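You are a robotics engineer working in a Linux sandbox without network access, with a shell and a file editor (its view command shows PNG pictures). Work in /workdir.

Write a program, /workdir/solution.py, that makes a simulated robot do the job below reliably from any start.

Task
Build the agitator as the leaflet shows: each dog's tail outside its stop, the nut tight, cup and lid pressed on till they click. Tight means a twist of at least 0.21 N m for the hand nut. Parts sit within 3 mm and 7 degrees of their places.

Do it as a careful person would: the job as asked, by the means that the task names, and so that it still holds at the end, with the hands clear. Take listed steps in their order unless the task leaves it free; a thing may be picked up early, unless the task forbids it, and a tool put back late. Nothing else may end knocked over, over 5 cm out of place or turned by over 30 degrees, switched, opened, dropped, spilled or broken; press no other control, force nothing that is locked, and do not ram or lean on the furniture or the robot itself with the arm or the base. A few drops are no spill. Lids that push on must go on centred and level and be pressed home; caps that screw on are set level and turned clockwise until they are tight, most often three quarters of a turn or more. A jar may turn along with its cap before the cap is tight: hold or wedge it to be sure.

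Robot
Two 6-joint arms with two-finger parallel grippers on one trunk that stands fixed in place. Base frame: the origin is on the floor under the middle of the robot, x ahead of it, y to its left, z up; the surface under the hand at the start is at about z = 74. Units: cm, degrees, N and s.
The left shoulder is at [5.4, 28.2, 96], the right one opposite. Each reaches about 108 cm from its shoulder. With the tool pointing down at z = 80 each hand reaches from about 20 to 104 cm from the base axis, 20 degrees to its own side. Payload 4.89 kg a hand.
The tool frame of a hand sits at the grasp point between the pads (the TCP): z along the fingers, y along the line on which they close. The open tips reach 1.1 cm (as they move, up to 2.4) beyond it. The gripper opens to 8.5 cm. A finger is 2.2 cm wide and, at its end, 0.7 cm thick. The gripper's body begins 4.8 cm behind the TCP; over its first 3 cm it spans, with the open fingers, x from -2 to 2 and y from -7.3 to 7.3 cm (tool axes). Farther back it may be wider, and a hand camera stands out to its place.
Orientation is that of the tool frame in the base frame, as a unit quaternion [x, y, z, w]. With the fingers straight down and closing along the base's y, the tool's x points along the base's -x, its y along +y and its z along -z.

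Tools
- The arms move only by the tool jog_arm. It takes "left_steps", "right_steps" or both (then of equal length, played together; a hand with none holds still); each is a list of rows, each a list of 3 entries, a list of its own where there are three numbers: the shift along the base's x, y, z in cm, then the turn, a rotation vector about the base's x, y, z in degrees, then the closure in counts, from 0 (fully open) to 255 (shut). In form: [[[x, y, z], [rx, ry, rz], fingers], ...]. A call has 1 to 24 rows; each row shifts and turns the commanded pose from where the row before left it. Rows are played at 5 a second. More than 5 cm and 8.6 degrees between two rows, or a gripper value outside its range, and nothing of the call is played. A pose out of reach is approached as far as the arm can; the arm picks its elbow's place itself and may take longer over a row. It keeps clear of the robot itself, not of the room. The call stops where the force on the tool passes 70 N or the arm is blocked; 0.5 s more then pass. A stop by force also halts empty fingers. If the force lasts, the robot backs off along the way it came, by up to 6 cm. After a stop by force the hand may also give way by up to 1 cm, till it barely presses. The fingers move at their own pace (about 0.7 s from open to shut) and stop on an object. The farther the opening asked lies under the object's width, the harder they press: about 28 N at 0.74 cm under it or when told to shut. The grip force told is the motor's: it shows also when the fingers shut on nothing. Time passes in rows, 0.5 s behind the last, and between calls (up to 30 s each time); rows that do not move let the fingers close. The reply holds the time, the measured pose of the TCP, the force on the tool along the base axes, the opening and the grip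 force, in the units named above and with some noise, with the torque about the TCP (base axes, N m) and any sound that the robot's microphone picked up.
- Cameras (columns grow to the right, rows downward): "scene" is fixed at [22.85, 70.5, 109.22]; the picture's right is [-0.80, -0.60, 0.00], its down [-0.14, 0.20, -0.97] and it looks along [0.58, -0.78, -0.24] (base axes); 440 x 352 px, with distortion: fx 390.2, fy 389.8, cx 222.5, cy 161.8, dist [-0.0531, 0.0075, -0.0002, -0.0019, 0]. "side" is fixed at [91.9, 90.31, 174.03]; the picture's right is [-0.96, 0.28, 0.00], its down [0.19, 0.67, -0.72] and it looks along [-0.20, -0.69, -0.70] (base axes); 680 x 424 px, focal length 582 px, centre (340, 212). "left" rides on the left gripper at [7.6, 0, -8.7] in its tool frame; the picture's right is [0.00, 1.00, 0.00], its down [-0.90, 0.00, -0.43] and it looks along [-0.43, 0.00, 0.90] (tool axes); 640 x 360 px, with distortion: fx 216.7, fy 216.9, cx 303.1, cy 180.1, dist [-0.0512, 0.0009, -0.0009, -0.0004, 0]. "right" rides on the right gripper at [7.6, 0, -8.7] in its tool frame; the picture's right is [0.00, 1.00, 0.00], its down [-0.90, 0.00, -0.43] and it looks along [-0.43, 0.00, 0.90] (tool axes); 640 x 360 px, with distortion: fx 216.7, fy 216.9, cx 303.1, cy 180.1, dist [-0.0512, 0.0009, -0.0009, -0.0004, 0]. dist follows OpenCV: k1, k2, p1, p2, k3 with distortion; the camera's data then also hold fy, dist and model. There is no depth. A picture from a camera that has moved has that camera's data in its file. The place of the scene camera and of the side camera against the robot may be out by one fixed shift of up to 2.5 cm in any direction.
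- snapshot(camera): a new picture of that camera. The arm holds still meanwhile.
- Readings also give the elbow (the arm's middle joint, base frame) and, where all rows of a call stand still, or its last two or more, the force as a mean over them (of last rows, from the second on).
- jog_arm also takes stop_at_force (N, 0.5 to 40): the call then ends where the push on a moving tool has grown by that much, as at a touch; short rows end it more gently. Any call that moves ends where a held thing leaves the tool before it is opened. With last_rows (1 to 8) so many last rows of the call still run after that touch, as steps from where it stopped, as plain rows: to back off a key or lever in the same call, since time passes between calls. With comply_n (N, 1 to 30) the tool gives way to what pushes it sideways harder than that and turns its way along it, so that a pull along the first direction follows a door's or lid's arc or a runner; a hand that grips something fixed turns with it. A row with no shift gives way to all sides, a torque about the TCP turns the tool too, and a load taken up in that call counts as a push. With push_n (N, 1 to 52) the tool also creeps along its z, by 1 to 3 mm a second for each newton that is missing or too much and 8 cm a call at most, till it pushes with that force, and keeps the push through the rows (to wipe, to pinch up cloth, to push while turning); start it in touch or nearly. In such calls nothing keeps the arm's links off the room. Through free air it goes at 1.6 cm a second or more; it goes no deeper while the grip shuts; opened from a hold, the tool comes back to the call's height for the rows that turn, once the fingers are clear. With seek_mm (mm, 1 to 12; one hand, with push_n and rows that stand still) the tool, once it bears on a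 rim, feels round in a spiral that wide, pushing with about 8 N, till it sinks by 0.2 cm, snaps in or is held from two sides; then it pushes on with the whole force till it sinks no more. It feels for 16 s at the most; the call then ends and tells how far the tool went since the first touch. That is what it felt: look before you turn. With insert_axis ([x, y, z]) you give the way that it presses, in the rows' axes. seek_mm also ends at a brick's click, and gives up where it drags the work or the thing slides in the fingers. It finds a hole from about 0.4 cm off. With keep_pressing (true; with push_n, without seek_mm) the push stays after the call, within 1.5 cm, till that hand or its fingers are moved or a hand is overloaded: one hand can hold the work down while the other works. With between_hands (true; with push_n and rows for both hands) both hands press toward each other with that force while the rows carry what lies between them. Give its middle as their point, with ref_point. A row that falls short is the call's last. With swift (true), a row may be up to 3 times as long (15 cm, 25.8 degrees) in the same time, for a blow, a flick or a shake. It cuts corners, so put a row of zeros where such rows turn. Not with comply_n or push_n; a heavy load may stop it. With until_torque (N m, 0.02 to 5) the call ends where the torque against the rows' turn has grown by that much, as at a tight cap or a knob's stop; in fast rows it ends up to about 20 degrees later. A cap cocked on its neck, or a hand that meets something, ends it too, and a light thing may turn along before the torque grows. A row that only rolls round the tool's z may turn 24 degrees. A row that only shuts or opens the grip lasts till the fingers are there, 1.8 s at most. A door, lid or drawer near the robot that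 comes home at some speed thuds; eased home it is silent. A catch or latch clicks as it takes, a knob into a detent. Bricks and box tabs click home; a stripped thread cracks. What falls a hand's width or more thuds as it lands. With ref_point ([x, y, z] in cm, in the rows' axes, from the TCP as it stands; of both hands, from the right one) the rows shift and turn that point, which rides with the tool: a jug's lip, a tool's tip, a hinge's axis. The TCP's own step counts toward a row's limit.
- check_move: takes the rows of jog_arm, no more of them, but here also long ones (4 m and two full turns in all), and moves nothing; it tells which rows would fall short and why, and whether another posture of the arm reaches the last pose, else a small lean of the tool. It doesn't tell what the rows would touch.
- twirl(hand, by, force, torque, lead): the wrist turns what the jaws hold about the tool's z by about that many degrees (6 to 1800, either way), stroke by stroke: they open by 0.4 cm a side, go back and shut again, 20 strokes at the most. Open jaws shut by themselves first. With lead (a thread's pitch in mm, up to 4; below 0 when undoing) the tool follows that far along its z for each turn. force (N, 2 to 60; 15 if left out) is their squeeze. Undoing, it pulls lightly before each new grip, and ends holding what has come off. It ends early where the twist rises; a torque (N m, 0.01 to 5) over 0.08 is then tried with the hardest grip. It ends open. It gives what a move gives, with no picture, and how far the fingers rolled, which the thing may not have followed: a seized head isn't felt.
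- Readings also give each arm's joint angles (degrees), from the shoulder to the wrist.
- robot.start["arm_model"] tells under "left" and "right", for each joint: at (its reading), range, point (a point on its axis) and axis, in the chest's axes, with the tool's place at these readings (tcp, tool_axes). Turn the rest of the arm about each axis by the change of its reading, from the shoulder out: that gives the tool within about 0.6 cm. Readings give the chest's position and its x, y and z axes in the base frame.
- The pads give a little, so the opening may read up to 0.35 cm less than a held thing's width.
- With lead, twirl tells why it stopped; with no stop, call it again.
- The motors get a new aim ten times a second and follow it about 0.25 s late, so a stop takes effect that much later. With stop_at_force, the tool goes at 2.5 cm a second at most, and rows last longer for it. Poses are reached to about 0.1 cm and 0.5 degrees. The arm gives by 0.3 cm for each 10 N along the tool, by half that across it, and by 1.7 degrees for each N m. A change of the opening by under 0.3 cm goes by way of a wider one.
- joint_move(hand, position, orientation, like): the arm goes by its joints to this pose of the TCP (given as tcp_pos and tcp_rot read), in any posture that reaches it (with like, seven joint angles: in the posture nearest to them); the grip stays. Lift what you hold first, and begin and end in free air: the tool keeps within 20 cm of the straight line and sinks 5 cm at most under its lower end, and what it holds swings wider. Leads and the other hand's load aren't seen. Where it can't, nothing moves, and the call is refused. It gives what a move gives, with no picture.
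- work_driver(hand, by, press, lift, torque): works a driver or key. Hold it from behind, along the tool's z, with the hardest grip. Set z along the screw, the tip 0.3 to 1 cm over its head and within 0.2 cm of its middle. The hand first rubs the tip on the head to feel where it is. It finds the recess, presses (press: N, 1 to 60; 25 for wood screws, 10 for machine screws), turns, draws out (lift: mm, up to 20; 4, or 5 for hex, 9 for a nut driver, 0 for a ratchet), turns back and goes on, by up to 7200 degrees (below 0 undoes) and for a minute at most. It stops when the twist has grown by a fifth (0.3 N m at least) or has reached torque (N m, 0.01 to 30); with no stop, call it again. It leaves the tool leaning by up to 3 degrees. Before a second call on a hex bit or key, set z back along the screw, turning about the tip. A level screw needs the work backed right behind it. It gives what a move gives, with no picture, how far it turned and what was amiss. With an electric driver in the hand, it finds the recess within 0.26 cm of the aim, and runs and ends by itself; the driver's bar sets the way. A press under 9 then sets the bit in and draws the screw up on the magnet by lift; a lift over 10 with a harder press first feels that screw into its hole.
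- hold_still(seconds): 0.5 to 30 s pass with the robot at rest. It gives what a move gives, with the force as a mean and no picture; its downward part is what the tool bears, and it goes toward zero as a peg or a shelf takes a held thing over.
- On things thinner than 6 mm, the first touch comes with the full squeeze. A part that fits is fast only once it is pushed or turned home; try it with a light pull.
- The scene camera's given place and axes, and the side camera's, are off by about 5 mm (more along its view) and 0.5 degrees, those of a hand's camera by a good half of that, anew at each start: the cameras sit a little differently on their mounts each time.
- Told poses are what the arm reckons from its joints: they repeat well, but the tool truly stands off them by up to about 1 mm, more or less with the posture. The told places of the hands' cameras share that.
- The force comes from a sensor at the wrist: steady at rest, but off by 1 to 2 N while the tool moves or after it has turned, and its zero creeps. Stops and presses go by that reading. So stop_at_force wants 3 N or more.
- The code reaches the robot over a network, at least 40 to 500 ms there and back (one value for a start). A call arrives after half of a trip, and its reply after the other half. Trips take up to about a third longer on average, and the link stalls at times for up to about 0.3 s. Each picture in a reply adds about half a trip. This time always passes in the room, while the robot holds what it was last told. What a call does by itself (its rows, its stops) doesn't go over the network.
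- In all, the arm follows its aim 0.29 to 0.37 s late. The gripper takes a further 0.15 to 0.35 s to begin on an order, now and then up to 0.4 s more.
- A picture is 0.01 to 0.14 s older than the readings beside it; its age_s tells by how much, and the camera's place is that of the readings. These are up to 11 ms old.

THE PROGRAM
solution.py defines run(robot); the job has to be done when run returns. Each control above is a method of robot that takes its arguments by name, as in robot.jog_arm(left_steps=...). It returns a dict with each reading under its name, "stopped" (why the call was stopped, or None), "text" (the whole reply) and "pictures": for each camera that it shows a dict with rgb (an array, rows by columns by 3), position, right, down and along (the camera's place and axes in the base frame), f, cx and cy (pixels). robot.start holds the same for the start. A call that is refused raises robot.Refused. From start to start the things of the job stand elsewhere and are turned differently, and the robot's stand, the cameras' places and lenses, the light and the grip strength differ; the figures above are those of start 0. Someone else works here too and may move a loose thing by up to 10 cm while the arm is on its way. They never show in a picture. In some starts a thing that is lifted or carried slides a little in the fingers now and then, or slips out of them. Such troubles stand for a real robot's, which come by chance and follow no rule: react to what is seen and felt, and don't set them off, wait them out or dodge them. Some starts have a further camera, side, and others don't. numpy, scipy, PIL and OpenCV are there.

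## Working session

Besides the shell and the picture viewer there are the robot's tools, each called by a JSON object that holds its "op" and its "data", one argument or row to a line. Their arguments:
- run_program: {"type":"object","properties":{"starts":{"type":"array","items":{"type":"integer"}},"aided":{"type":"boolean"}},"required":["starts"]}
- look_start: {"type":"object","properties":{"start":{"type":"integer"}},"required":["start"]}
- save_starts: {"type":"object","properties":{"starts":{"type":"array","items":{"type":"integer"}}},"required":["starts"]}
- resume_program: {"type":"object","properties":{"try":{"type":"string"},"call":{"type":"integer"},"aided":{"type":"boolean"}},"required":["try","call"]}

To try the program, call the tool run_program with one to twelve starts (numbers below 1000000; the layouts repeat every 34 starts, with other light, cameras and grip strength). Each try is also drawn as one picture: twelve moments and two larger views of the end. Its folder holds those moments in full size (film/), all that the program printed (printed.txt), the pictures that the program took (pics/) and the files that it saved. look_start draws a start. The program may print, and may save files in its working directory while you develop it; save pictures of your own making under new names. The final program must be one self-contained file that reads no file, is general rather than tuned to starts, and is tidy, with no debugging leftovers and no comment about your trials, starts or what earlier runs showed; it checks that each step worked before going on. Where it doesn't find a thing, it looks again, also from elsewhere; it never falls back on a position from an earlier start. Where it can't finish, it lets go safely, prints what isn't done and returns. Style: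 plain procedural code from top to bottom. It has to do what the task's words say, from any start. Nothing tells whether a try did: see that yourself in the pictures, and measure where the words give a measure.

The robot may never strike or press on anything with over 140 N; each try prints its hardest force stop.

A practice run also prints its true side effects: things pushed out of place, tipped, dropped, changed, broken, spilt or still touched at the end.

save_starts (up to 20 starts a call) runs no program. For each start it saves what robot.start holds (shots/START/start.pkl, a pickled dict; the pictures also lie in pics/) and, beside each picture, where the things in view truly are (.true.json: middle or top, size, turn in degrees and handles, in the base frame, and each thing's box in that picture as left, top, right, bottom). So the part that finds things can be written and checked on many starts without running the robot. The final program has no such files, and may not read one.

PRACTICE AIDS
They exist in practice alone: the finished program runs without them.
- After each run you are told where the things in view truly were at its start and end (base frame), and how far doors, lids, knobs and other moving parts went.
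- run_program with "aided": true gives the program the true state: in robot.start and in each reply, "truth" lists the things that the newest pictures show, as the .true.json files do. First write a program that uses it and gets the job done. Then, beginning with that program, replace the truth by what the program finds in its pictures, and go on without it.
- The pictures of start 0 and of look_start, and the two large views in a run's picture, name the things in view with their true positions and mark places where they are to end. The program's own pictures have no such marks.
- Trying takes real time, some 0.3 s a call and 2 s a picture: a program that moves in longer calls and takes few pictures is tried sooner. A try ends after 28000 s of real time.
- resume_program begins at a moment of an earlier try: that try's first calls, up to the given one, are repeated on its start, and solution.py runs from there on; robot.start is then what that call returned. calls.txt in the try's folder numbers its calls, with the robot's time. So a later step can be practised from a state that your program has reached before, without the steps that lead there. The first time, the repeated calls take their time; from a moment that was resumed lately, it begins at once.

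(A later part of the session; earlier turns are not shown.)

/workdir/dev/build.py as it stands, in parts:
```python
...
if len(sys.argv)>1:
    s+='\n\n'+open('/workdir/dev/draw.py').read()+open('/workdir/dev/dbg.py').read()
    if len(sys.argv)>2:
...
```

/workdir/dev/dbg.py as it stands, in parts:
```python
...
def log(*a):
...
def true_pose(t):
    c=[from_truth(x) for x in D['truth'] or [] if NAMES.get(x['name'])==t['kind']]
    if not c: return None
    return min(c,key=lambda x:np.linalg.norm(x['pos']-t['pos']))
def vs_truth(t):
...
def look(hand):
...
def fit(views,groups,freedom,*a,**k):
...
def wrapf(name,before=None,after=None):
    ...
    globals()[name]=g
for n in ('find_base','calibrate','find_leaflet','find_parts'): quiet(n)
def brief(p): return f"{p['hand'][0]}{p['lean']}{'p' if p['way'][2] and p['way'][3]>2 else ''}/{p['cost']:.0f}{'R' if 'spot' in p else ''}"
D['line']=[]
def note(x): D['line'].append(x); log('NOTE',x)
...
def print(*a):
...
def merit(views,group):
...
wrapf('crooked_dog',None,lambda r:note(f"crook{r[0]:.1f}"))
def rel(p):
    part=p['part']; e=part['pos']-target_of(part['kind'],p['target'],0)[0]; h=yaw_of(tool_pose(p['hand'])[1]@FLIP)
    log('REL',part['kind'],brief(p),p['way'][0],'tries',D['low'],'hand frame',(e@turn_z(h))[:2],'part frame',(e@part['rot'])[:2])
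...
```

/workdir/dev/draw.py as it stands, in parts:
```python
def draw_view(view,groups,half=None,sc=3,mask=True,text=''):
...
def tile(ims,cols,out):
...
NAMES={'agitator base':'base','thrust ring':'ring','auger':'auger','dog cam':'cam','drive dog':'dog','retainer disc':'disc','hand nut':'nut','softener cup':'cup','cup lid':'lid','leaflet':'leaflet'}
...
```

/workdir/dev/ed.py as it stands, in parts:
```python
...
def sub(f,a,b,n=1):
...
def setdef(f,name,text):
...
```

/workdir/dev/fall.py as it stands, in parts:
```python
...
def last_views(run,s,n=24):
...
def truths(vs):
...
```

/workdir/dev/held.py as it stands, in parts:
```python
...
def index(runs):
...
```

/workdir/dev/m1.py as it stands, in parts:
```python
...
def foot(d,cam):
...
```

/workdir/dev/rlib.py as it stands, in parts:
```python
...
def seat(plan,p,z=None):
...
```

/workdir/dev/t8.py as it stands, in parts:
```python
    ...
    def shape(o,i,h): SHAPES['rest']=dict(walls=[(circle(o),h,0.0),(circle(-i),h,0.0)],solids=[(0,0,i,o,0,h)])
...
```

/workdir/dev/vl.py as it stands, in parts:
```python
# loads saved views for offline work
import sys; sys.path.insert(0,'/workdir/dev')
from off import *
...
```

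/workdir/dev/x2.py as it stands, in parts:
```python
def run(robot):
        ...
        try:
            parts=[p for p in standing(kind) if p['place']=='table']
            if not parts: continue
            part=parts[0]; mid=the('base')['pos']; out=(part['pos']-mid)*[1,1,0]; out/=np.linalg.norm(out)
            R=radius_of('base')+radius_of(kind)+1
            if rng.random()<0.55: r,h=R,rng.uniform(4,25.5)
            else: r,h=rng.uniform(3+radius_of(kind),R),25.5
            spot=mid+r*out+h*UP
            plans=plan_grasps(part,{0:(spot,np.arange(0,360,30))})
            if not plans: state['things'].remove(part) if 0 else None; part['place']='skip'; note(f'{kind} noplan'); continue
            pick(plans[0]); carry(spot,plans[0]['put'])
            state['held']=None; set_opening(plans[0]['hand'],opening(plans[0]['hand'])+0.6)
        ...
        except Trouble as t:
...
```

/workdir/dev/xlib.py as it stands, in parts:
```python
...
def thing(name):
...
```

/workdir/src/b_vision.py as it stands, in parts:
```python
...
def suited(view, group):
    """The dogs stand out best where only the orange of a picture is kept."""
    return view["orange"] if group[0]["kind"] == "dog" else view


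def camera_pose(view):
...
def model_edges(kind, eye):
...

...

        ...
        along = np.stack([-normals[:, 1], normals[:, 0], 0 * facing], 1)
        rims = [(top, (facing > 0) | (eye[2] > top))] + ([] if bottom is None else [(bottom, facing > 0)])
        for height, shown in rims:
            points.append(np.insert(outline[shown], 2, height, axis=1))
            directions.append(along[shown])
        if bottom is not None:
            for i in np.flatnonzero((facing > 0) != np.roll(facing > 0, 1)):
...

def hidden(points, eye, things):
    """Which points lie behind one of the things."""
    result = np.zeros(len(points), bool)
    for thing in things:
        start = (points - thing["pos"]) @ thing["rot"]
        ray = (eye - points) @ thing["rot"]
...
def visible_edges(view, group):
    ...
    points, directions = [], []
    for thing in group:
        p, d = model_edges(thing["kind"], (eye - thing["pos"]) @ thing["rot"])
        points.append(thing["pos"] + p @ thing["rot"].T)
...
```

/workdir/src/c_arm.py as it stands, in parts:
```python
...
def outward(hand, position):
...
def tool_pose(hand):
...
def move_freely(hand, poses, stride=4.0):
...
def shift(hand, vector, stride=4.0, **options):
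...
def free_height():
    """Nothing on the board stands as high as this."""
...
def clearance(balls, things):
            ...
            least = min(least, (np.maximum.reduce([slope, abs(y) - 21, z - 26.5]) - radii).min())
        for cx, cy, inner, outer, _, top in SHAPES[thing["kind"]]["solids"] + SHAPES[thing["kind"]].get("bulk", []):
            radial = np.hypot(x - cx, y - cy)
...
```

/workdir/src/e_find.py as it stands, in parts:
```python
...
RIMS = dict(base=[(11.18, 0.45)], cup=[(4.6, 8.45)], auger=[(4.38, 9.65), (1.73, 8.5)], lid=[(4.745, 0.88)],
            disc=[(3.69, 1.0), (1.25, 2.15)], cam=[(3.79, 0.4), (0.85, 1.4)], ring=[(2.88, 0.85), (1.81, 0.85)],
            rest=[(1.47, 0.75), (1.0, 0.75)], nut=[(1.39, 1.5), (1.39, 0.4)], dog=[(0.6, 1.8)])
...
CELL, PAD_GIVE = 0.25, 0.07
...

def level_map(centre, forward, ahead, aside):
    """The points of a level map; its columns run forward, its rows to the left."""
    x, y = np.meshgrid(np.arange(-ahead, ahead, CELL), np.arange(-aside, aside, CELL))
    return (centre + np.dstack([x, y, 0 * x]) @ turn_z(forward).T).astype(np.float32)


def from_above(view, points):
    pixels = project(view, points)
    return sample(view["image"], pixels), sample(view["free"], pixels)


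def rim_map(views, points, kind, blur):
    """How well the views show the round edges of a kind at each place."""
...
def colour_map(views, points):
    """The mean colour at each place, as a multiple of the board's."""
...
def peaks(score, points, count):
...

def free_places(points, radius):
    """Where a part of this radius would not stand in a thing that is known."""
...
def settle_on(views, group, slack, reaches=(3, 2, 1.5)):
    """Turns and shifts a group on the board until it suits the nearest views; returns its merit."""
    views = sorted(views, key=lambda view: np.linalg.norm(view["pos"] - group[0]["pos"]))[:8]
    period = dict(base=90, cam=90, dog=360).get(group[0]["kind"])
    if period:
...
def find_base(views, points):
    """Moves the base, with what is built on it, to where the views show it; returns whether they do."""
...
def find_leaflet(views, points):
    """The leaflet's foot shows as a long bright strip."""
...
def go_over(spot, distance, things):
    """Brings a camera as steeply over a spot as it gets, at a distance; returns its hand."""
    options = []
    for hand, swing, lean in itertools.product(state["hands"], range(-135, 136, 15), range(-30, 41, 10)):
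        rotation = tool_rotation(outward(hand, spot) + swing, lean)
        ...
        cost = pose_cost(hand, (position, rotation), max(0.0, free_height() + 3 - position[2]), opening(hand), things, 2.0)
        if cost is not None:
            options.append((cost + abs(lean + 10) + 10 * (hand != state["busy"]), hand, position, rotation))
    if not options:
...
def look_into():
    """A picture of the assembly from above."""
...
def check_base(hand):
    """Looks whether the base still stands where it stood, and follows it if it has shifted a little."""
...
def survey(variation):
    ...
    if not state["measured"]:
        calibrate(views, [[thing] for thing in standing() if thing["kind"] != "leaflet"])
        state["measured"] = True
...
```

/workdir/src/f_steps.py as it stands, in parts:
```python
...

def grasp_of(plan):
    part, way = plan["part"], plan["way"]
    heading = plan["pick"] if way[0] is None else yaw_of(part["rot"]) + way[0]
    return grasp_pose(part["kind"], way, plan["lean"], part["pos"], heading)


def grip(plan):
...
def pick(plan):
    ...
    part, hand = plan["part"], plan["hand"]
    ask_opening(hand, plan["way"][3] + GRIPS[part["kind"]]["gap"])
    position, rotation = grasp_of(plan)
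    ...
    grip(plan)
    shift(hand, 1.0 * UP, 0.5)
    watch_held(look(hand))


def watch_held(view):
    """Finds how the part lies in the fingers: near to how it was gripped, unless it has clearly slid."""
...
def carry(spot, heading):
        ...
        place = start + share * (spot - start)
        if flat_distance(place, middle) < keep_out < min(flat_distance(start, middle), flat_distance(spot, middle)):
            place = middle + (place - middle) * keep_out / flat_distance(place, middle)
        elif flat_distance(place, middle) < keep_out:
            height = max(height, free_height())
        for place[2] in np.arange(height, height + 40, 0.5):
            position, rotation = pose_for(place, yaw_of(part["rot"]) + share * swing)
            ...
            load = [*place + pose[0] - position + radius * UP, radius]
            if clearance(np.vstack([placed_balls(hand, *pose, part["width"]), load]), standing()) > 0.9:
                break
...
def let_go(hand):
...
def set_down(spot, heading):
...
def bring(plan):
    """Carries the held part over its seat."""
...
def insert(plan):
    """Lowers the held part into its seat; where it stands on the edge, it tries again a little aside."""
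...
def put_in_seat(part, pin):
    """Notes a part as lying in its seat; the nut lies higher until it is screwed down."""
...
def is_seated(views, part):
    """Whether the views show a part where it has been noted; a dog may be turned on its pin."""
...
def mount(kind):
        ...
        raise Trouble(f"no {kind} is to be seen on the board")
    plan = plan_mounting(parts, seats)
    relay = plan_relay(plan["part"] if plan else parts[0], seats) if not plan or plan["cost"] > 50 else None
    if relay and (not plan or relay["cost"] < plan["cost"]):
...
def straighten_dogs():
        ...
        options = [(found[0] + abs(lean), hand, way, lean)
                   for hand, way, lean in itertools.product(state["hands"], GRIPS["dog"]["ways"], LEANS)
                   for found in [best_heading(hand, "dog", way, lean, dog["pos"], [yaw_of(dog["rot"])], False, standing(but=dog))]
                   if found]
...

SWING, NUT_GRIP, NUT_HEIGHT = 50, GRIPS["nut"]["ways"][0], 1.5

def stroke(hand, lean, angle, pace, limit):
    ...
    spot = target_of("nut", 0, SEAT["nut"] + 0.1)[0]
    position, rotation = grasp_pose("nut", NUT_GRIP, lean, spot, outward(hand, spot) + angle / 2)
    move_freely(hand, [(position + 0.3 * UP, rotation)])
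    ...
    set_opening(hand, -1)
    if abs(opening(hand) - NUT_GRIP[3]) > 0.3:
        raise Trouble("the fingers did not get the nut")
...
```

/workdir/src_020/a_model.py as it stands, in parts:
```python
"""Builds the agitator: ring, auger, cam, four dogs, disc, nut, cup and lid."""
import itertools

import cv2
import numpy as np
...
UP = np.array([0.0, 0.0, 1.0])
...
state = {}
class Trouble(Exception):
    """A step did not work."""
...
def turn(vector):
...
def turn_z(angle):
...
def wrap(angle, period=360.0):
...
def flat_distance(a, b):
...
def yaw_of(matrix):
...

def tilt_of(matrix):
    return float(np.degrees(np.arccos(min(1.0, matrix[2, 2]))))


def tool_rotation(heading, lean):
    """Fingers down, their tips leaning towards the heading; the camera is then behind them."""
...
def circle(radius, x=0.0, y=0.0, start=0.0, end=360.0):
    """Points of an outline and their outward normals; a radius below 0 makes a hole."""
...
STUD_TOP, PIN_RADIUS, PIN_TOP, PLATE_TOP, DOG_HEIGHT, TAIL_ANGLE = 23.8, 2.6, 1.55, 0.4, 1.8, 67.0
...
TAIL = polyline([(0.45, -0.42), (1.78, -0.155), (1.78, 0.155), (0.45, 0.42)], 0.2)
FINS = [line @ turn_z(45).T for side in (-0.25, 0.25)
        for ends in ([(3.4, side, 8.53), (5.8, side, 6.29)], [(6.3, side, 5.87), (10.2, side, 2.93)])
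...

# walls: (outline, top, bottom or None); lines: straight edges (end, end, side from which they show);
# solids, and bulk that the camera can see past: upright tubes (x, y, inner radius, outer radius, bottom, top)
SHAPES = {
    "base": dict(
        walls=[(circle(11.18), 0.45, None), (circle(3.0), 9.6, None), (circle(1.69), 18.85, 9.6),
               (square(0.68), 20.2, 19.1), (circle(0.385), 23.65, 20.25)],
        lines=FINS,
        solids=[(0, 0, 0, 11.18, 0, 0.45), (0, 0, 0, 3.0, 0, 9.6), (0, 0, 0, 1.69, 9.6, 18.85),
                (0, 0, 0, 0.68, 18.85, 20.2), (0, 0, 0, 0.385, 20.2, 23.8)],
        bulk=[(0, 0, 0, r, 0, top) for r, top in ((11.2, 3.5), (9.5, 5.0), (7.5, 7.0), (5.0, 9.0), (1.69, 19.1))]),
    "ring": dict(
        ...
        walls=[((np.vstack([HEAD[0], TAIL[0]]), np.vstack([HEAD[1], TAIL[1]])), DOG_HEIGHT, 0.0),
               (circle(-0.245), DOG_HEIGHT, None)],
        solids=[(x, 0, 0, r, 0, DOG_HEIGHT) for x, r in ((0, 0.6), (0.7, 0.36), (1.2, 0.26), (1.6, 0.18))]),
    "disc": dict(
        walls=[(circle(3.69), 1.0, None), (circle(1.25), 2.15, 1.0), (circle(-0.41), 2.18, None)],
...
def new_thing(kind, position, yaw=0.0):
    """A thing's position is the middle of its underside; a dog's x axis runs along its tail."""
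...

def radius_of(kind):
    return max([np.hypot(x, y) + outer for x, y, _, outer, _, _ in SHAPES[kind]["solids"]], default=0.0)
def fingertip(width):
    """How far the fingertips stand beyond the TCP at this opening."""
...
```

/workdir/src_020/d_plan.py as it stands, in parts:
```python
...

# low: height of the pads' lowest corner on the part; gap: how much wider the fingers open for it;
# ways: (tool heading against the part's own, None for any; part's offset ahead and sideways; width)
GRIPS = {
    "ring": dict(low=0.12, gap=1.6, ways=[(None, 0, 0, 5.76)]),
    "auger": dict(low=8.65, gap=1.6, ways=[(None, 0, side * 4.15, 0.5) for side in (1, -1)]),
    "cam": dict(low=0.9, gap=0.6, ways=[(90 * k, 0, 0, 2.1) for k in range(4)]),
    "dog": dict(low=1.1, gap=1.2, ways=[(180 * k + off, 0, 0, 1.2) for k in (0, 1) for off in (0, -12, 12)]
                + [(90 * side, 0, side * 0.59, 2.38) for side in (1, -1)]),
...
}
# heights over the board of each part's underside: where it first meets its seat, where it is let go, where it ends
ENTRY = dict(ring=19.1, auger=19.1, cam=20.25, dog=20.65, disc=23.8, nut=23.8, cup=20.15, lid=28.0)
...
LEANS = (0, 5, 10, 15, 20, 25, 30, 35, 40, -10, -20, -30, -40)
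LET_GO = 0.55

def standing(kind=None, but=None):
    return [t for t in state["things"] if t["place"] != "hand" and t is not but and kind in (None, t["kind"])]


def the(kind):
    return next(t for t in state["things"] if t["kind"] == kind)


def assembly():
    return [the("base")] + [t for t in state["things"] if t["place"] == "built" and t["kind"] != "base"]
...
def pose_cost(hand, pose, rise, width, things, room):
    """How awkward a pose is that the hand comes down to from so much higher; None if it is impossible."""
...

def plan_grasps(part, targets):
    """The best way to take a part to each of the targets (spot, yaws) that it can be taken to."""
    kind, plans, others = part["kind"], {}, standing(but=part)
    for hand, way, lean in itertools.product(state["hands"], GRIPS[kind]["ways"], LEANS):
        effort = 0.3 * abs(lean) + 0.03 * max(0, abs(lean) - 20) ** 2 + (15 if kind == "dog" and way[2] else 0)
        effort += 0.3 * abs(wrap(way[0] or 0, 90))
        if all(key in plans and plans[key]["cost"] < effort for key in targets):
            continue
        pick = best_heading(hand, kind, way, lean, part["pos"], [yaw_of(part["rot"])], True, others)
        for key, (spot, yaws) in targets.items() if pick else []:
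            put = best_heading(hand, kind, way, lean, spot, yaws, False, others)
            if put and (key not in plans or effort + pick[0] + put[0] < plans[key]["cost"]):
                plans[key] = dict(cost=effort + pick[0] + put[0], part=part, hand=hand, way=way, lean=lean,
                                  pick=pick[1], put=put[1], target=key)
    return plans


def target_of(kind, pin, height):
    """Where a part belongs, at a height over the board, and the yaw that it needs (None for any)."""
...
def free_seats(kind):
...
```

View /workdir/x.png

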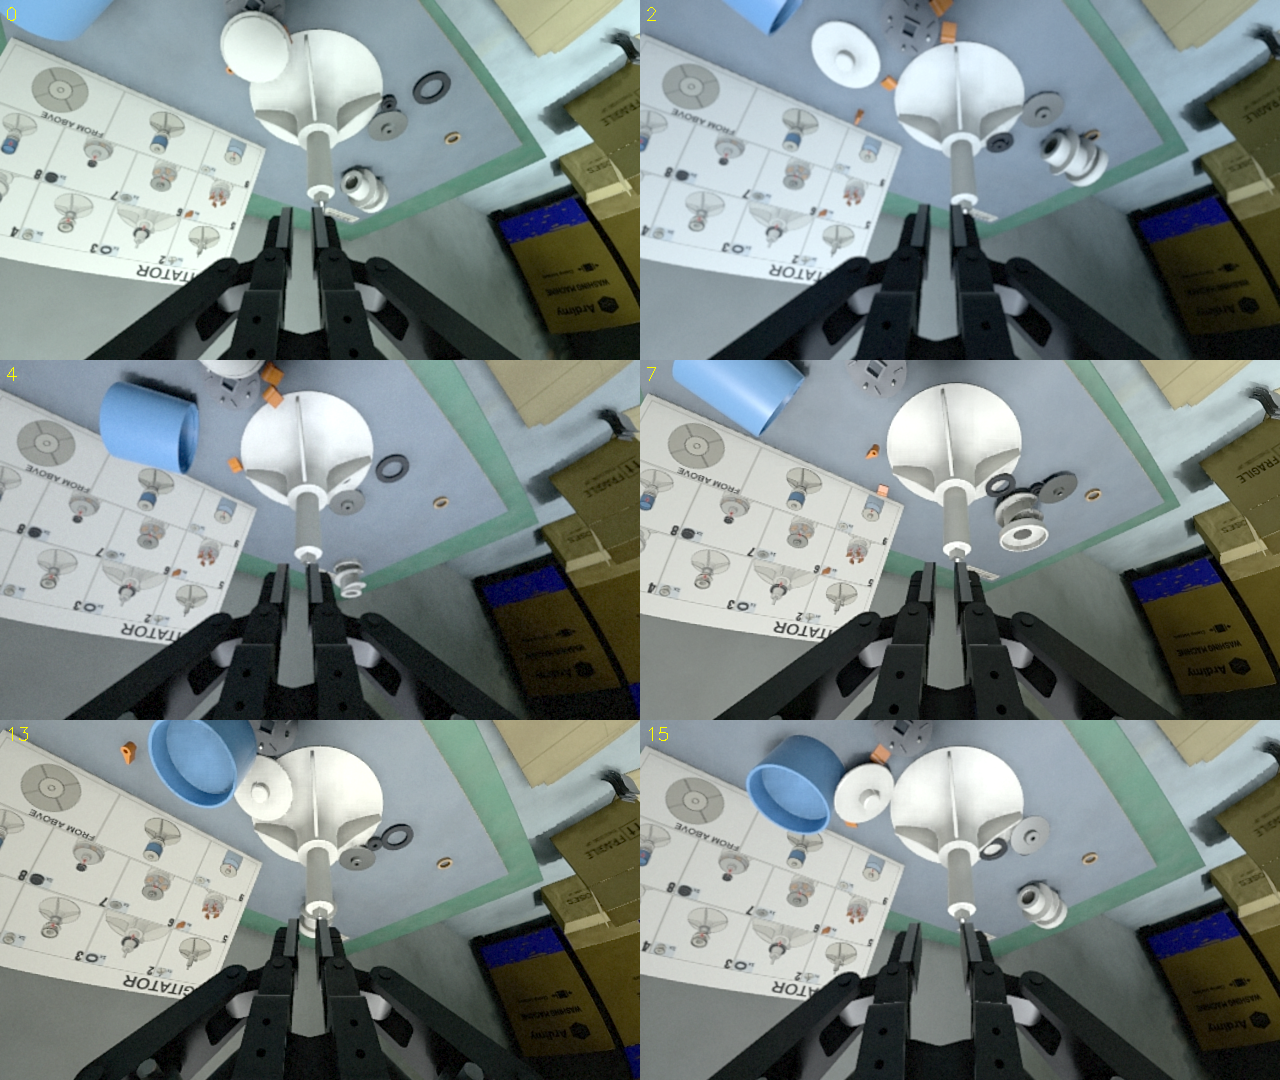

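```bash
cd /workdir; cp -r src src_022
cat > /tmp/e2.py <<'EOF'
import sys; sys.path.insert(0,'/workdir/dev')
from ed import *
# ---- model
sub(A,'''(0, 0, 0, 0.68, 18.85, 20.2), (0, 0, 0, 0.385, 20.2, 23.8)],
        bulk=[(0, 0, 0, r, 0, top) for r, top in ((11.2, 3.5), (9.5, 5.0), (7.5, 7.0), (5.0, 9.0), (1.69, 19.1))]),''',
'''(0, 0, 0, 0.68, 18.85, 20.2), (0, 0, 0, 0.385, 20.2, 23.8)],
        bulk=[(0, 0, 0, r, 0, top) for r, top in ((10.5, 0.6), (9.5, 0.75), (8.0, 1.2), (1.69, 19.1))]),''')
sub(A,'''    "disc": dict(''','''    "upturned dog": dict(
        lie=("dog", turn([180, 0, 0]), (0, 0, DOG_HEIGHT)), solids=DOG_SOLIDS),
    "lying dog": dict(
        lie=("dog", turn([0, 14.5, 0]) @ turn([-90, 0, 0]), (0, -DOG_HEIGHT / 2, 0.6)),
        solids=[(x, y, 0, 0.6, 0, top) for x, top in ((0, 1.2), (1.2, 0.8)) for y in (-0.4, 0.4)]),
    "disc": dict(''')
sub(A,'''               (circle(-0.245), DOG_HEIGHT, None)],
        solids=[(x, 0, 0, r, 0, DOG_HEIGHT) for x, r in ((0, 0.6), (0.7, 0.36), (1.2, 0.26), (1.6, 0.18))]),''','''               (circle(-0.245), DOG_HEIGHT, None), (circle(-0.35), None, 0.0)],
        solids=DOG_SOLIDS),''')
sub(A,'''FINS = [''','''DOG_SOLIDS = [(x, 0, 0, r, 0, DOG_HEIGHT) for x, r in ((0, 0.6), (0.7, 0.36), (1.2, 0.26), (1.6, 0.18))]
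FINS = [''')
sub(A,'''# walls: (outline, top, bottom or None); lines: straight edges (end, end, side from which they show);
# solids, and bulk that the camera can see past: upright tubes (x, y, inner radius, outer radius, bottom, top)
''','''# walls: (outline, top or None, bottom or None); lines: straight edges (end, end, side from which they show);
# solids, and bulk that the camera can see past: upright tubes (x, y, inner radius, outer radius, bottom, top);
# lie: for a part that has fallen over, its own kind, and how that is turned and shifted
''')
sub(A,'''def radius_of(kind):''','''def own_kind(kind):
    return kind.split()[-1]


def as_modelled(thing):
    """A part that has fallen over, as its own kind with the pose of that."""
    if "lie" not in SHAPES[thing["kind"]]:
        return thing
    kind, rotation, offset = SHAPES[thing["kind"]]["lie"]
    return dict(thing, kind=kind, pos=thing["pos"] + thing["rot"] @ offset, rot=thing["rot"] @ rotation)


def radius_of(kind):''')
# ---- vision
sub(B,'if group[0]["kind"] == "dog" else view','if own_kind(group[0]["kind"]) == "dog" else view')
sub(B,'''        rims = [(top, (facing > 0) | (eye[2] > top))] + ([] if bottom is None else [(bottom, facing > 0)])
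        for height, shown in rims:
            points.append(np.insert(outline[shown], 2, height, axis=1))
            directions.append(along[shown])
        if bottom is not None:''','''        for height, side in ((top, 1), (bottom, -1)):
            if height is not None:
                shown = (facing > 0) | (side * (eye[2] - height) > 0)
                points.append(np.insert(outline[shown], 2, height, axis=1))
                directions.append(along[shown])
        if None not in (top, bottom):''')
sub(B,'''    for thing in things:
        start = (points''','''    for thing in map(as_modelled, things):
        start = (points''')
sub(B,'''    for thing in group:
        p, d = model_edges''','''    for thing in map(as_modelled, group):
        p, d = model_edges''')
# ---- arm
sub(C,'''        for cx, cy, inner, outer, _, top in SHAPES''','''        if thing["kind"] == "base":
            along, across = (abs(x) + abs(y)) * 0.707, abs(abs(x) - abs(y)) * 0.707
            least = min(least, (np.maximum.reduce([across - 0.6, along - 11, 0.6 * along + 0.8 * z - 9]) - radii).min())
        for cx, cy, inner, outer, _, top in SHAPES''')
EOF
python /tmp/e2.py; cd dev; cat > t21.py <<'EOF'
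from fall import *
s=int(sys.argv[1]); vs=last_views(22,s); ims=[]
for i in (0,3,6,9):
    v=vs[i]; b=the('base'); eye=camera_pose(v)[0]
    im=draw_view(v,[[b]],half=110,sc=3,mask=False)
    ims.append(im)
tile(ims,2,'/workdir/x.png')
EOF
python t21.py 0
```

```text
(no output)
```

View /workdir/x.png

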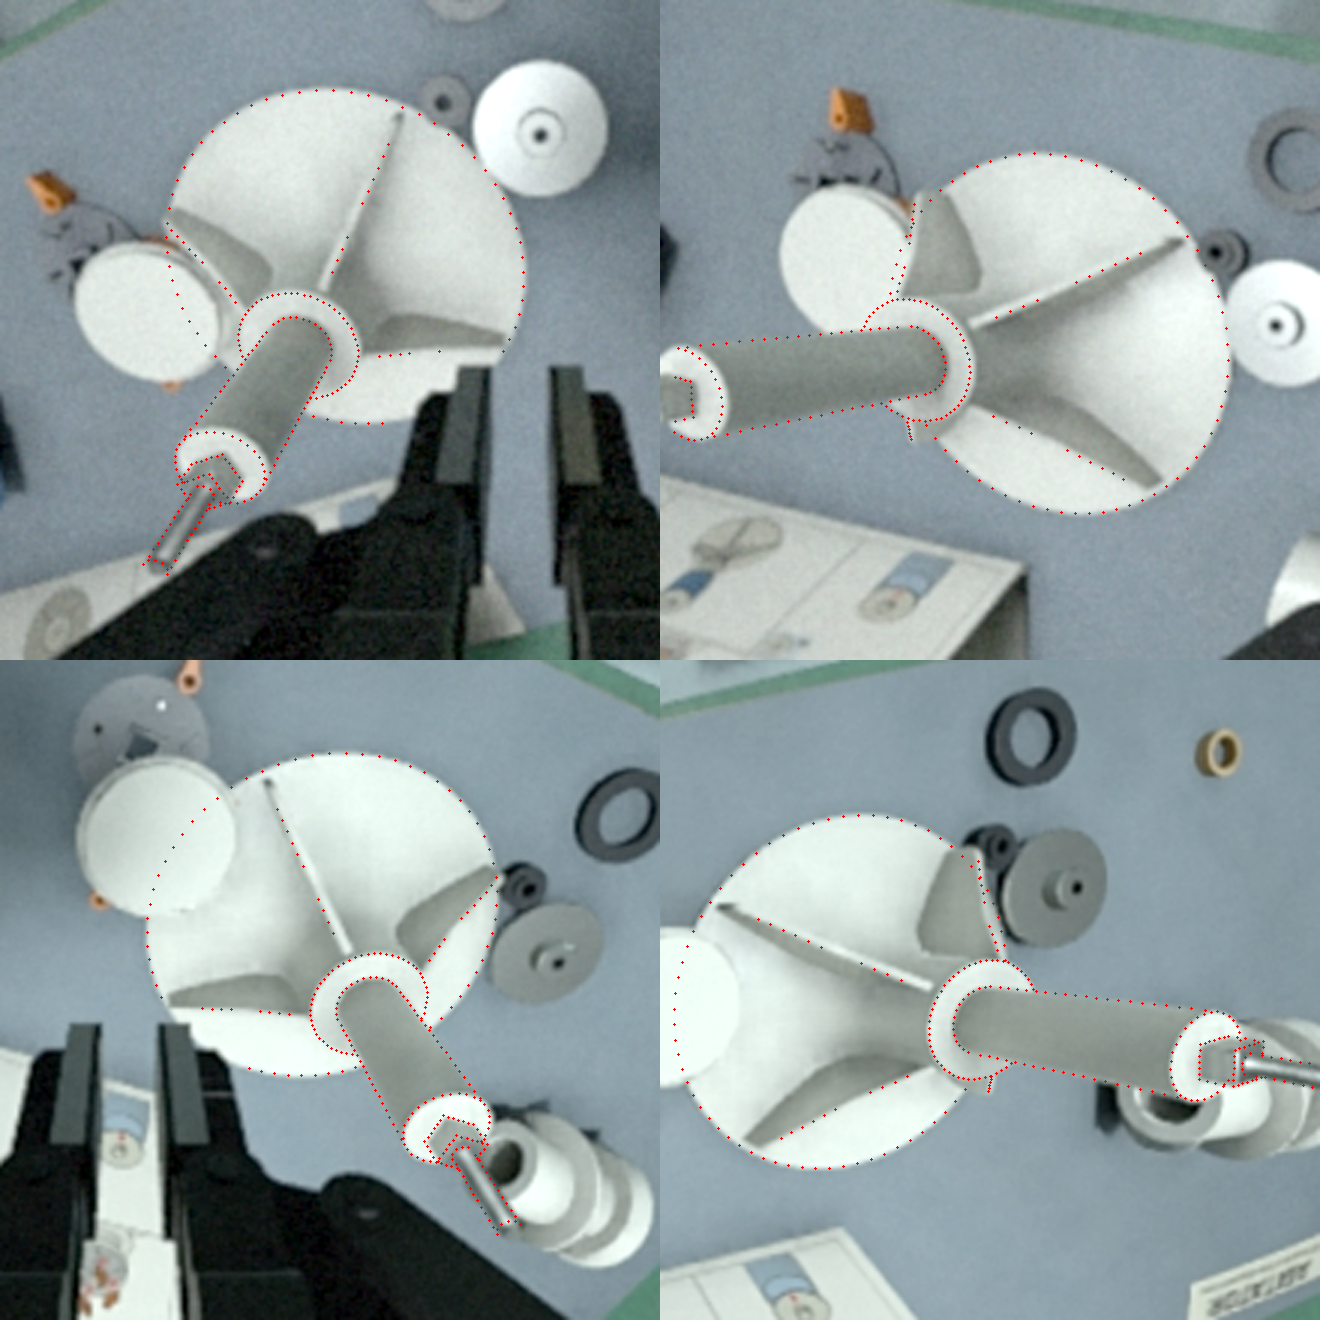

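```bash
cd /workdir; cat > /tmp/e3.py <<'EOF'
import sys,re; sys.path.insert(0,'/workdir/dev')
from ed import *
sub(A,'((10.5, 0.6), (9.5, 0.75), (8.0, 1.2), (1.69, 19.1))','((10.5, 0.6), (9.5, 0.9), (8, 1.3), (6.5, 2.2), (5, 4.5), (1.69, 19.1))')
sub(A,'import itertools\n','import itertools\nfrom collections import namedtuple\n')
sub(A,'''def tilt_of(matrix):
    return float(np.degrees(np.arccos(min(1.0, matrix[2, 2]))))
''','''def tilt_of(matrix):
    """What is left of a rotation without its yaw."""
    return matrix @ turn_z(-yaw_of(matrix))
''')
s=open(P).read(); i=s.index('# low: height'); j=s.index('# heights over the board')
s=s[:i]+'''# heading: the tool's against the part's own, None for any; ahead, aside: the part's place from the grip;
# low: the height of the pads' lowest corner on the part; gap: how much wider than its width the fingers open
Way = namedtuple("Way", "heading width low gap ahead aside", defaults=(1.6, 0, 0))
DOG_WAYS = [Way(180 * k + off, 1.2, 1.1, 1.2) for k in (0, 1) for off in (0, -12, 12)]
WAYS = {
    "ring": [Way(None, 5.76, 0.12)],
    "auger": [Way(None, 0.5, 8.65, aside=side * 4.15) for side in (1, -1)],
    "cam": [Way(90 * k, 2.1, 0.9, 0.6) for k in range(4)],
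    "dog": DOG_WAYS + [Way(90 * side, 2.38, 1.1, 1.2, aside=side * 0.59) for side in (1, -1)],
    "upturned dog": DOG_WAYS + [Way(90 * side, 2.38, 1.1, 1.2, aside=side * 0.59) for side in (1, -1)],
    "lying dog": [Way(180 * k, 1.8, low, 1.0, 0.3 * (2 * k - 1)) for k in (0, 1) for low in (0.4, 0.8)],
    "disc": [Way(None, 2.56, 1.12)],
    "nut": [Way(None, 2.76, 0.15)],
    "cup": [Way(None, 0.44, 6.2, 2.0, aside=side * 4.53) for side in (1, -1)],
    "lid": [Way(None, 2.6, 1.05)],
}
TIPPING_WAYS = [Way(90 * side, 2.37, -0.03, 1.2, -0.2, side * 0.58) for side in (1, -1)]
TIP_FROM, TIP_TO = -50, 40
'''+s[j:]
open(P,'w').write(s)
setdef(P,'standing','''
def standing(kind=None, but=None):
    return [thing for thing in state["things"]
            if thing["place"] != "hand" and thing is not but and kind in (None, own_kind(thing["kind"]))]


def loose(kind):
    return [part for part in standing(kind) if part["place"] == "table"]
''')
setdef(P,'grasp_pose','''
def grasp_pose(way, lean, spot, heading, tilt=np.eye(3)):
    """The tool's pose for holding a part that stands at a spot."""
    rotation, across = tool_rotation(heading, lean), np.clip(0.03 * lean, -0.8, 0.8)
    touch = turn_z(heading) @ [-way.ahead, -way.aside, way.low + (1.1 - abs(across)) * np.sin(np.radians(abs(lean)))]
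    return spot + tilt @ (touch - rotation @ [across, 0, fingertip(way.width)]), tilt @ rotation
''')
setdef(P,'best_heading','''
def best_heading(hand, way, lean, spot, yaws, things, tilt=None):
    """The least cost, and the heading, of holding a part at a spot with one of these yaws.

    A part that is to be picked up has a tilt; it needs more room."""
    headings = outward(hand, spot) + np.arange(-150, 151, 15) if way.heading is None else np.add(yaws, way.heading)
    tilt, gap, room = (np.eye(3), LET_GO, 0.3) if tilt is None else (tilt, way.gap, 1.2)
    costs = [pose_cost(hand, grasp_pose(way, lean, spot, heading, tilt), max(free_height() - spot[2], 1.0),
                       way.width + gap, things, room) for heading in headings]
    return min([option for option in zip(costs, headings) if option[0] is not None], default=None)
''')
setdef(P,'plan_grasps','''
def plan_grasps(part, targets):
    """The best way to take a part to each of the targets (spot, yaws) that it can be taken to."""
    plans, others = {}, standing(but=part)
    for hand, way, lean in itertools.product(state["hands"], WAYS[part["kind"]], LEANS):
        effort = 0.3 * abs(lean) + 0.03 * max(0, abs(lean) - 20) ** 2 + 0.3 * abs(wrap(way.heading or 0, 90))
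        if own_kind(part["kind"]) == "dog":
            effort += 15 * (way.aside != 0 or way.low == 0.8)
        if all(key in plans and plans[key]["cost"] < effort for key in targets):
            continue
        pick = best_heading(hand, way, lean, part["pos"], [yaw_of(part["rot"])], others, tilt_of(part["rot"]))
        for key, (spot, yaws) in targets.items() if pick else []:
            put = best_heading(hand, way, lean, spot, yaws, others)
            if put and (key not in plans or effort + pick[0] + put[0] < plans[key]["cost"]):
                plans[key] = dict(cost=effort + pick[0] + put[0], part=part, hand=hand, way=way, lean=lean,
                                  pick=pick[1], put=put[1], target=key)
    return plans
''')
setdef(P,'plan_mounting','''
def cheapest(plans):
    return min([plan for plan in plans if plan], key=lambda plan: plan["cost"], default=None)


def plan_mounting(parts):
    """Shares the free seats out among the parts and returns the easiest plan of those, or None."""
    seats = free_seats(parts[0]["kind"])
    plans = [plan_grasps(part, seats) for part in parts]
    shares = [[options[pin] for options, pin in zip(plans, pins) if pin in options]
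              for pins in itertools.permutations(seats)]
    return cheapest(min(shares, key=lambda share: sum(plan["cost"] - 100 for plan in share)))


def plan_tipping(dogs):
    """The easiest plan to pinch one of the dogs along its length and tip it a quarter turn where it is, or None."""
    plans = []
    for dog, hand, way in itertools.product(dogs, state["hands"], TIPPING_WAYS):
        options = [best_heading(hand, way, lean, dog["pos"], [yaw_of(dog["rot"])], standing(but=dog), np.eye(3))
                   for lean in (TIP_FROM, 0, TIP_TO)]
        if all(options):
            plans.append(dict(cost=2 * sum(cost for cost, _ in options), part=dog, hand=hand, way=way, lean=TIP_FROM))
    return cheapest(plans)
''')
setdef(P,'plan_relay','''
def plan_relay(part, planner):
    """A plan to stand a part nearer, and turned so that the planner finds it easy to go on from there; or None."""
    targets, plans = {}, []
    for side in (-24, -10, 10, 24):
        spots = [state["middle"] + turn_z(state["forward"]) @ [ahead, side + aside, 0]
                 for ahead in np.linspace(radius_of(part["kind"]) - 15.5, 0, 8) for aside in range(-4, 5, 2)]
        gaps = [min(flat_distance(spot, thing["pos"]) - radius_of(thing["kind"]) for thing in standing(but=part))
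                for spot in spots]
        if max(gaps) > radius_of(part["kind"]) + 1.5:
            for yaw in range(0, 360, 30) if own_kind(part["kind"]) == "dog" else [yaw_of(part["rot"])]:
                targets[side, yaw] = (spots[int(np.argmax(gaps))], [yaw])
    things = state["things"]
    for key, plan in plan_grasps(part, targets).items():
        state["things"] = [thing for thing in things if thing is not part]
        onward = planner([dict(part, pos=targets[key][0], rot=turn_z(key[1]))])
        if onward:
            plans.append(dict(plan, spot=targets[key][0], cost=plan["cost"] + onward["cost"]))
    state["things"] = things
    return cheapest(plans)
''')
# ---- finding
setdef(E,'level_map','''
def level_map(centre, forward, ahead, aside):
    """The points of a level map; its columns run forward, its rows to the left."""
    x, y = np.meshgrid(np.arange(-ahead, ahead, CELL), np.arange(-aside, aside, CELL))
    return (centre + np.dstack([x, y, 0 * x]) @ turn_z(forward).T).astype(np.float32)


def on_ground(points):
    """The points, lifted or lowered onto the board or the base's foot."""
    inside = radius_of("base") - np.linalg.norm((points - the("base")["pos"])[..., :2], axis=-1)
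    return points + (state["board"] - points[..., 2] + np.where(inside > 0, 0.45 + 0.1 * inside, 0))[..., None] * UP
''')
setdef(E,'free_places','''
def free_places(points, radius, but=None):
    """Where a part of this radius would not stand in a thing that is known."""
    free = np.ones(points.shape[:2], bool)
    for thing in standing():
        x, y, _ = np.moveaxis((points - thing["pos"]) @ thing["rot"], 2, 0)
        if thing["kind"] == "leaflet":
            free &= (x < 0.5 - radius) | (abs(y) > 20.5 + radius)
        elif thing is but:
            free &= np.hypot(x, y) > 5 + radius
        elif thing["place"] == "table" or thing["kind"] == "base":
            free &= np.hypot(x, y) > (0.6 if own_kind(thing["kind"]) == "dog" else radius_of(thing["kind"])) + radius - 0.4
    return free
''')
sub(E,'period = dict(base=90, cam=90, dog=360).get(group[0]["kind"])','period = dict(base=90, cam=90, dog=360).get(own_kind(group[0]["kind"]))')
setdef(E,'find_parts','''
def identify(views, part, kinds):
    """Settles a part as each of the kinds, and keeps the one that suits the views best; returns its merit."""
    trials = [dict(part, kind=kind, pos=on_ground(part["pos"]), rot=np.eye(3)) for kind in kinds]
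    merits = [settle_on(views, [trial], 0.9 if own_kind(kinds[0]) == "dog" else 0.15) for trial in trials]
    best = trials[np.argmax(merits)]
    if flat_distance(best["pos"], the("base")["pos"]) < radius_of("base") + radius_of(best["kind"]) or kinds == ["disc"]:
        trials.append(dict(best))
        fit(views, [trials[-1:]], (0.3, 0.3, 0.3, 6, 6, 5), (5, 3, 2, 1.5))
        merits.append(merit(views, trials[-1:]) - 0.08)
    part.update(trials[np.argmax(merits)])
    return max(merits)


def find_parts(views, points):
    """Finds the parts that lie on the board, the large ones first; their colours sort out the small ones."""
    points = on_ground(points)
    colour = cv2.GaussianBlur(colour_map(views, points + 1.0 * UP), (0, 0), 1.5)
    orange = (colour[..., 0] - colour[..., 2]) / (colour[..., 0] + colour[..., 2])
    hints = dict(dog=orange - 0.15, rest=cv2.blur(orange, (11, 11)) > 0.04, nut=colour[..., 0] < 0.8)
    for kind in list(RIMS)[1:]:
        wanted = 4 if kind == "dog" else 1
        if len(standing(kind)) == wanted:
            continue
        score = hints.get(kind, 1) * free_places(points, RIMS[kind][0][0], the("base"))
        if kind != "dog":
            score = score * rim_map(views, points, kind, 0.15)
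        found = [new_thing(kind, spot) for spot in peaks(score, points, wanted + 3)]
        merits = [identify(views, part, ["dog", "lying dog"] if kind == "dog" else [kind]) for part in found]
        for k in np.argsort(merits)[::-1]:
            if merits[k] > dict(rest=0.55, dog=0.25).get(kind, 0.33) and len(standing(kind)) < wanted \\
                    and all(flat_distance(found[k]["pos"], other["pos"]) > 1.1 for other in loose(kind)):
                state["things"].append(found[k])


def inspect(dog):
    """Looks at a dog from close by, to see how it lies; forgets it if it is none."""
    view = look(go_over(dog["pos"] + DOG_HEIGHT * UP, 12, standing()))
    dog["inspected"] = True
    if identify([view], dog, ["dog", "lying dog"]) < 0.25:
        state["things"] = [thing for thing in state["things"] if thing is not dog]
    elif dog["kind"] == "dog" and is_upturned(view, dog):
        dog["kind"] = "upturned dog"


def is_upturned(view, dog):
    return False
''')
sub(E,'''        if cost is not None:
            options.append((cost + abs(lean + 10)''','''        if cost is not None and not hidden(spot[None] - UP, position + rotation @ [7.6, 0, -8.7], things_round)[0]:
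            options.append((cost + abs(lean + 10)''')
sub(E,'''    options = []
    for hand, swing, lean in itertools.product(state["hands"], range(-135''','''    options, things_round = [], [thing for thing in things if flat_distance(thing["pos"], spot) > 2]
    for hand, swing, lean in itertools.product(state["hands"], range(-135''')
sub(E,'if thing["kind"] != "leaflet"])','if SHAPES[thing["kind"]].get("walls")])')
# ---- steps
setdef(F,'grasp_of','''
def grasp_of(plan):
    part, way = plan["part"], plan["way"]
    heading = plan["pick"] if way.heading is None else yaw_of(part["rot"]) + way.heading
    return grasp_pose(way, plan["lean"], part["pos"], heading, tilt_of(part["rot"]))
''')
s=open(F).read()
s=s.replace('plan["way"][3] + GRIPS[part["kind"]]["gap"]','plan["way"].width + plan["way"].gap').replace('way[3]','way.width').replace('NUT_GRIP[3]','NUT_GRIP.width').replace('GRIPS["nut"]["ways"][0]','WAYS["nut"][0]').replace('grasp_pose("nut", NUT_GRIP','grasp_pose(NUT_GRIP').replace('GRIPS["dog"]["ways"]','WAYS["dog"]')
s=s.replace('best_heading(hand, "dog", way, lean, dog["pos"], [yaw_of(dog["rot"])], False, standing(but=dog))','best_heading(hand, way, lean, dog["pos"], [yaw_of(dog["rot"])], standing(but=dog))')
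s=s.replace('''    shift(hand, 1.0 * UP, 0.5)
    watch_held(look(hand))
''','''    shift(hand, 1.0 * UP, 0.5)
''')
s=s.replace('''        if flat_distance(place, middle) < keep_out < min(flat_distance(start, middle), flat_distance(spot, middle)):
            place = middle + (place - middle) * keep_out / flat_distance(place, middle)
        elif flat_distance(place, middle) < keep_out:
            height = max(height, free_height())
''','''        if max(flat_distance(place, middle), flat_distance(spot, middle)) < keep_out:
            height = max(height, free_height())
        elif share and flat_distance(place, middle) < keep_out:
            place = middle + (place - middle) * keep_out / flat_distance(place, middle)
''')
open(F,'w').write(s)
setdef(F,'mount','''
def get_plan(parts, planner):
    """A planner's plan for one of the parts; a part that lies awkwardly is first stood in a better place."""
    plan = planner([part for part in parts if part["rot"][2, 2] > 0.999] or parts)
    part = plan["part"] if plan else parts[0]
    leaning = part["rot"][2, 2] <= 0.999
    relay = plan_relay(part, planner) if not plan or plan["cost"] > 50 or leaning else None
    if relay and (not plan or relay["cost"] < plan["cost"] or leaning):
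        pick(relay)
        set_down(relay["spot"], relay["put"])
        plan = planner([part])
    if not plan:
        raise Trouble(f"the {part['kind']} is out of reach")
    return plan


def tip_over(plan):
    """Pinches a dog with the fingers leaning far back, leans them forward and sets it down on its next side."""
    dog, hand = plan["part"], plan["hand"]
    spot, rotation = dog["pos"], turn_z(yaw_of(dog["rot"]))
    pick(plan)
    position, axes = tool_pose(hand)
    pivot = dog["pos"] + (0.6 if dog["kind"] == "lying dog" else DOG_HEIGHT / 2) * UP
    spins = [turn(-angle * axes[:, 1]) for angle in np.linspace(0, TIP_TO - TIP_FROM, 13)]
    move_freely(hand, [(pivot + UP + spin @ (position - pivot), spin @ axes) for spin in spins])
    shift(hand, -2.7 * UP, 0.12, stop_at_force=3)
    let_go(hand)
    shift(hand, 4 * UP, 1.0)
    dog.update(pos=np.array([*dog["pos"][:2], spot[2]]) * 0 + spot, rot=rotation, place="table",
               kind="dog" if dog["kind"] == "lying dog" else "lying dog")


def ready_dogs():
    """Looks closely at the loose dogs; while none of them stands upright, it tips one over."""
    for _ in range(4):
        for dog in loose("dog"):
            if not dog.get("inspected"):
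                inspect(dog)
        dogs = loose("dog")
        if not dogs or any(dog["kind"] == "dog" for dog in dogs):
            return
        plan = get_plan(dogs, plan_tipping)
        while plan["part"]["kind"] != "dog":
            tip_over(plan)
        plan["part"]["inspected"] = False
    raise Trouble("a dog does not stand up")


def mount(kind):
    """Takes one part of a kind from the board to its seat."""
    if kind == "dog":
        ready_dogs()
    parts = [part for part in loose(kind) if part["kind"] == kind]
    if not parts:
        raise Trouble(f"no {kind} is to be seen on the board")
    plan = get_plan(parts, plan_mounting)
    part, hand = plan["part"], plan["hand"]
    pick(plan)
    bring(plan)
    insert(plan)
    let_go(hand)
    shift(hand, 5 * UP)
    view = check_base(hand)
    put_in_seat(part, plan["target"])
    if not is_seated([view], part) and not is_seated([look_into()], part):
        part["place"] = "table"
        raise Trouble(f"the {kind} does not show in its seat")
''')
sub(F,'np.array([*dog["pos"][:2], spot[2]]) * 0 + spot','spot')
D_='/workdir/dev/dbg.py'
sub(D_,"{'p' if p['way'][2] and p['way'][3]>2 else ''}","{'T' if p['lean']==-50 else 'p' if p['way'].aside and p['way'].width>2 else ''}")
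sub(D_,"NAMES.get(x['name'])==t['kind']]","NAMES.get(x['name'])==own_kind(t['kind'])]")
sub(D_,"for n in ('find_base',","for n in ('identify','find_base',")
sub(D_,"def rel(p):","""def after_identify(r,views,part,kinds):
    if len(views)==1:
        v=views[0]; t=true_pose(part); log('IDENT',v['id'],part['kind'],r,part['pos'],round(yaw_of(part['rot'])),'up',part['rot'][:,2],vs_truth(part)); note(f"i{part['kind'][0]}{r:.2f}"+(f"({t['tilt']})" if t and t['tilt'] else ''))
        cv2.imwrite(f"o{v['id']}.jpg",draw_view(v,[[part]],sc=2,text=v['id']),[1,90])
wrapf('identify',None,after_identify)
def rel(p):""")
EOF
python /tmp/e3.py; grep -n "GRIPS\|tilt_of" src/* dev/dbg.py; cd dev; cat > t22.py <<'EOF'
from fall import *
for s in map(int,sys.argv[1:]):
  V=last_views(22,s); T=truths(V)
  for vs in (V[:12],V[12:]):
    state['things']=[the('base')]; t0=time.time()
    find_base(vs, level_map(state["middle"], state["forward"], 35, 65))
    points = level_map(state["middle"], state["forward"], 35, 65)
    state["things"].append(find_leaflet(vs, points)); find_parts(vs,points)
    out=[]; used=set()
    for t in sorted(T,key=lambda t:t['name']):
        k=NAMES[t['name']]
        if k in('base','leaflet'): continue
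        c=[p for p in standing(k) if flat_distance(p['pos'],t['centre'])<1.5]
        d=f"{k}{t['tilt']}r{flat_distance(t['centre'],the('base')['pos']):.0f}:"
        if c: p=min(c,key=lambda p:flat_distance(p['pos'],t['centre'])); used.add(p['name']); d+=f"{p['kind'][0] if k=='dog' else ''}{merit(vs,[p]):.2f}/{np.degrees(np.arccos(min(1,p['rot'][2,2]))):.0f}"
        else: d+='-'
        out.append(d)
    print(s,f'{time.time()-t0:.0f}s',' '.join(out),'FALSE',[(p['kind'],round(merit(vs,[p]),2)) for p in standing() if p['name'] not in used and p['kind'] not in('base','leaflet','rest')])
EOF
(python t22.py 0 2 4 > /tmp/a.txt & python t22.py 7 13 15 > /tmp/b.txt; wait); cat /tmp/a.txt /tmp/b.txt
```

```text
src/a_model.py:50:def tilt_of(matrix):
src/d_plan.py:88:        pick = best_heading(hand, way, lean, part["pos"], [yaw_of(part["rot"])], others, tilt_of(part["rot"]))
src/f_steps.py:11:    return grasp_pose(way, plan["lean"], part["pos"], heading, tilt_of(part["rot"]))
0 13s auger91r25:- auger90r25:- lid176r12:0.43/6 cam0r16:- dog76r15:- dog90r11:- dog180r18:d0.61/0 dog0r15:d0.54/0 dog90r12:- nut180r12:0.56/0 disc0r15:0.70/0 cup90r34:- ring0r19:0.63/0 FALSE []
0 12s auger91r25:- auger90r25:- lid176r12:0.45/6 cam0r16:- dog76r15:- dog90r11:- dog180r18:d0.62/0 dog0r15:d0.60/0 dog90r12:- nut180r12:0.53/0 disc0r15:0.68/0 cup90r34:- ring0r19:0.64/0 FALSE []
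2 14s auger76r24:- lid0r19:0.67/0 cam0r15:0.55/0 dog90r16:l0.61/0 dog90r13:l0.60/0 dog90r13:l0.60/0 dog90r18:d0.49/0 nut2r12:- disc0r15:0.68/0 cup90r30:- ring7r12:0.59/0 FALSE [('nut', 0.33)]
2 14s auger76r24:- lid0r19:0.68/0 cam0r15:0.54/0 dog90r16:l0.63/0 dog90r13:l0.63/0 dog90r13:l0.61/0 dog90r18:d0.47/0 nut2r12:- disc0r15:0.68/0 cup90r30:- ring7r12:0.56/0 FALSE [('nut', 0.39)]
4 12s auger180r40:- lid179r20:- cam0r16:0.42/0 dog87r12:l0.68/0 dog180r20:d0.57/0 dog90r13:l0.68/18 dog90r14:l0.66/0 nut174r7:- disc0r13:0.72/0 cup90r22:- ring0r15:0.69/0 FALSE [('lid', 0.36)]
4 12s auger180r40:- lid179r20:- cam0r16:0.41/0 dog87r12:l0.67/0 dog180r20:d0.56/0 dog90r13:l0.68/18 dog90r14:l0.63/0 nut174r7:- disc0r13:0.71/0 cup90r22:- ring0r15:0.67/0 FALSE []
7 13s auger1r17:- lid180r30:- cam0r17:0.59/0 dog90r16:l0.67/0 dog0r20:d0.69/0 dog180r14:d0.63/0 dog90r35:l0.44/0 nut180r18:- disc173r21:0.61/6 cup90r28:- ring9r11:0.55/0 FALSE [('cup', 0.37)]
7 13s auger1r17:- lid180r30:- cam0r17:0.58/0 dog90r16:l0.67/0 dog0r20:d0.63/0 dog180r14:d0.64/0 dog90r35:l0.45/0 nut180r18:- disc173r21:0.61/6 cup90r28:- ring9r11:0.56/0 FALSE [('cup', 0.35)]
13 14s auger75r25:- lid13r10:0.66/13 cam0r15:- dog0r28:d0.65/0 dog180r19:d0.64/0 dog90r27:l0.69/0 dog0r33:d0.66/0 nut0r12:0.65/0 disc9r13:0.69/9 cup7r18:0.44/0 ring0r16:0.65/0 FALSE []
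13 13s auger75r25:- lid13r10:0.67/12 cam0r15:- dog0r28:d0.62/0 dog180r19:d0.62/0 dog90r27:l0.69/0 dog0r33:d0.65/0 nut0r12:0.65/0 disc9r13:0.71/8 cup7r18:0.45/0 ring0r16:0.63/0 FALSE []
15 12s auger88r30:- lid44r14:- cam0r16:0.62/0 dog90r14:- dog90r15:l0.59/0 dog0r33:d0.65/0 dog90r18:l0.57/0 nut0r15:- disc18r14:0.64/15 cup0r23:0.66/0 ring8r10:0.55/0 FALSE [('lying dog', 0.28)]
15 13s auger88r30:- lid44r14:- cam0r16:0.62/0 dog90r14:- dog90r15:l0.56/0 dog0r33:d0.68/0 dog90r18:l0.58/0 nut0r15:- disc18r14:0.63/16 cup0r23:0.65/0 ring8r10:0.56/0 FALSE []
```

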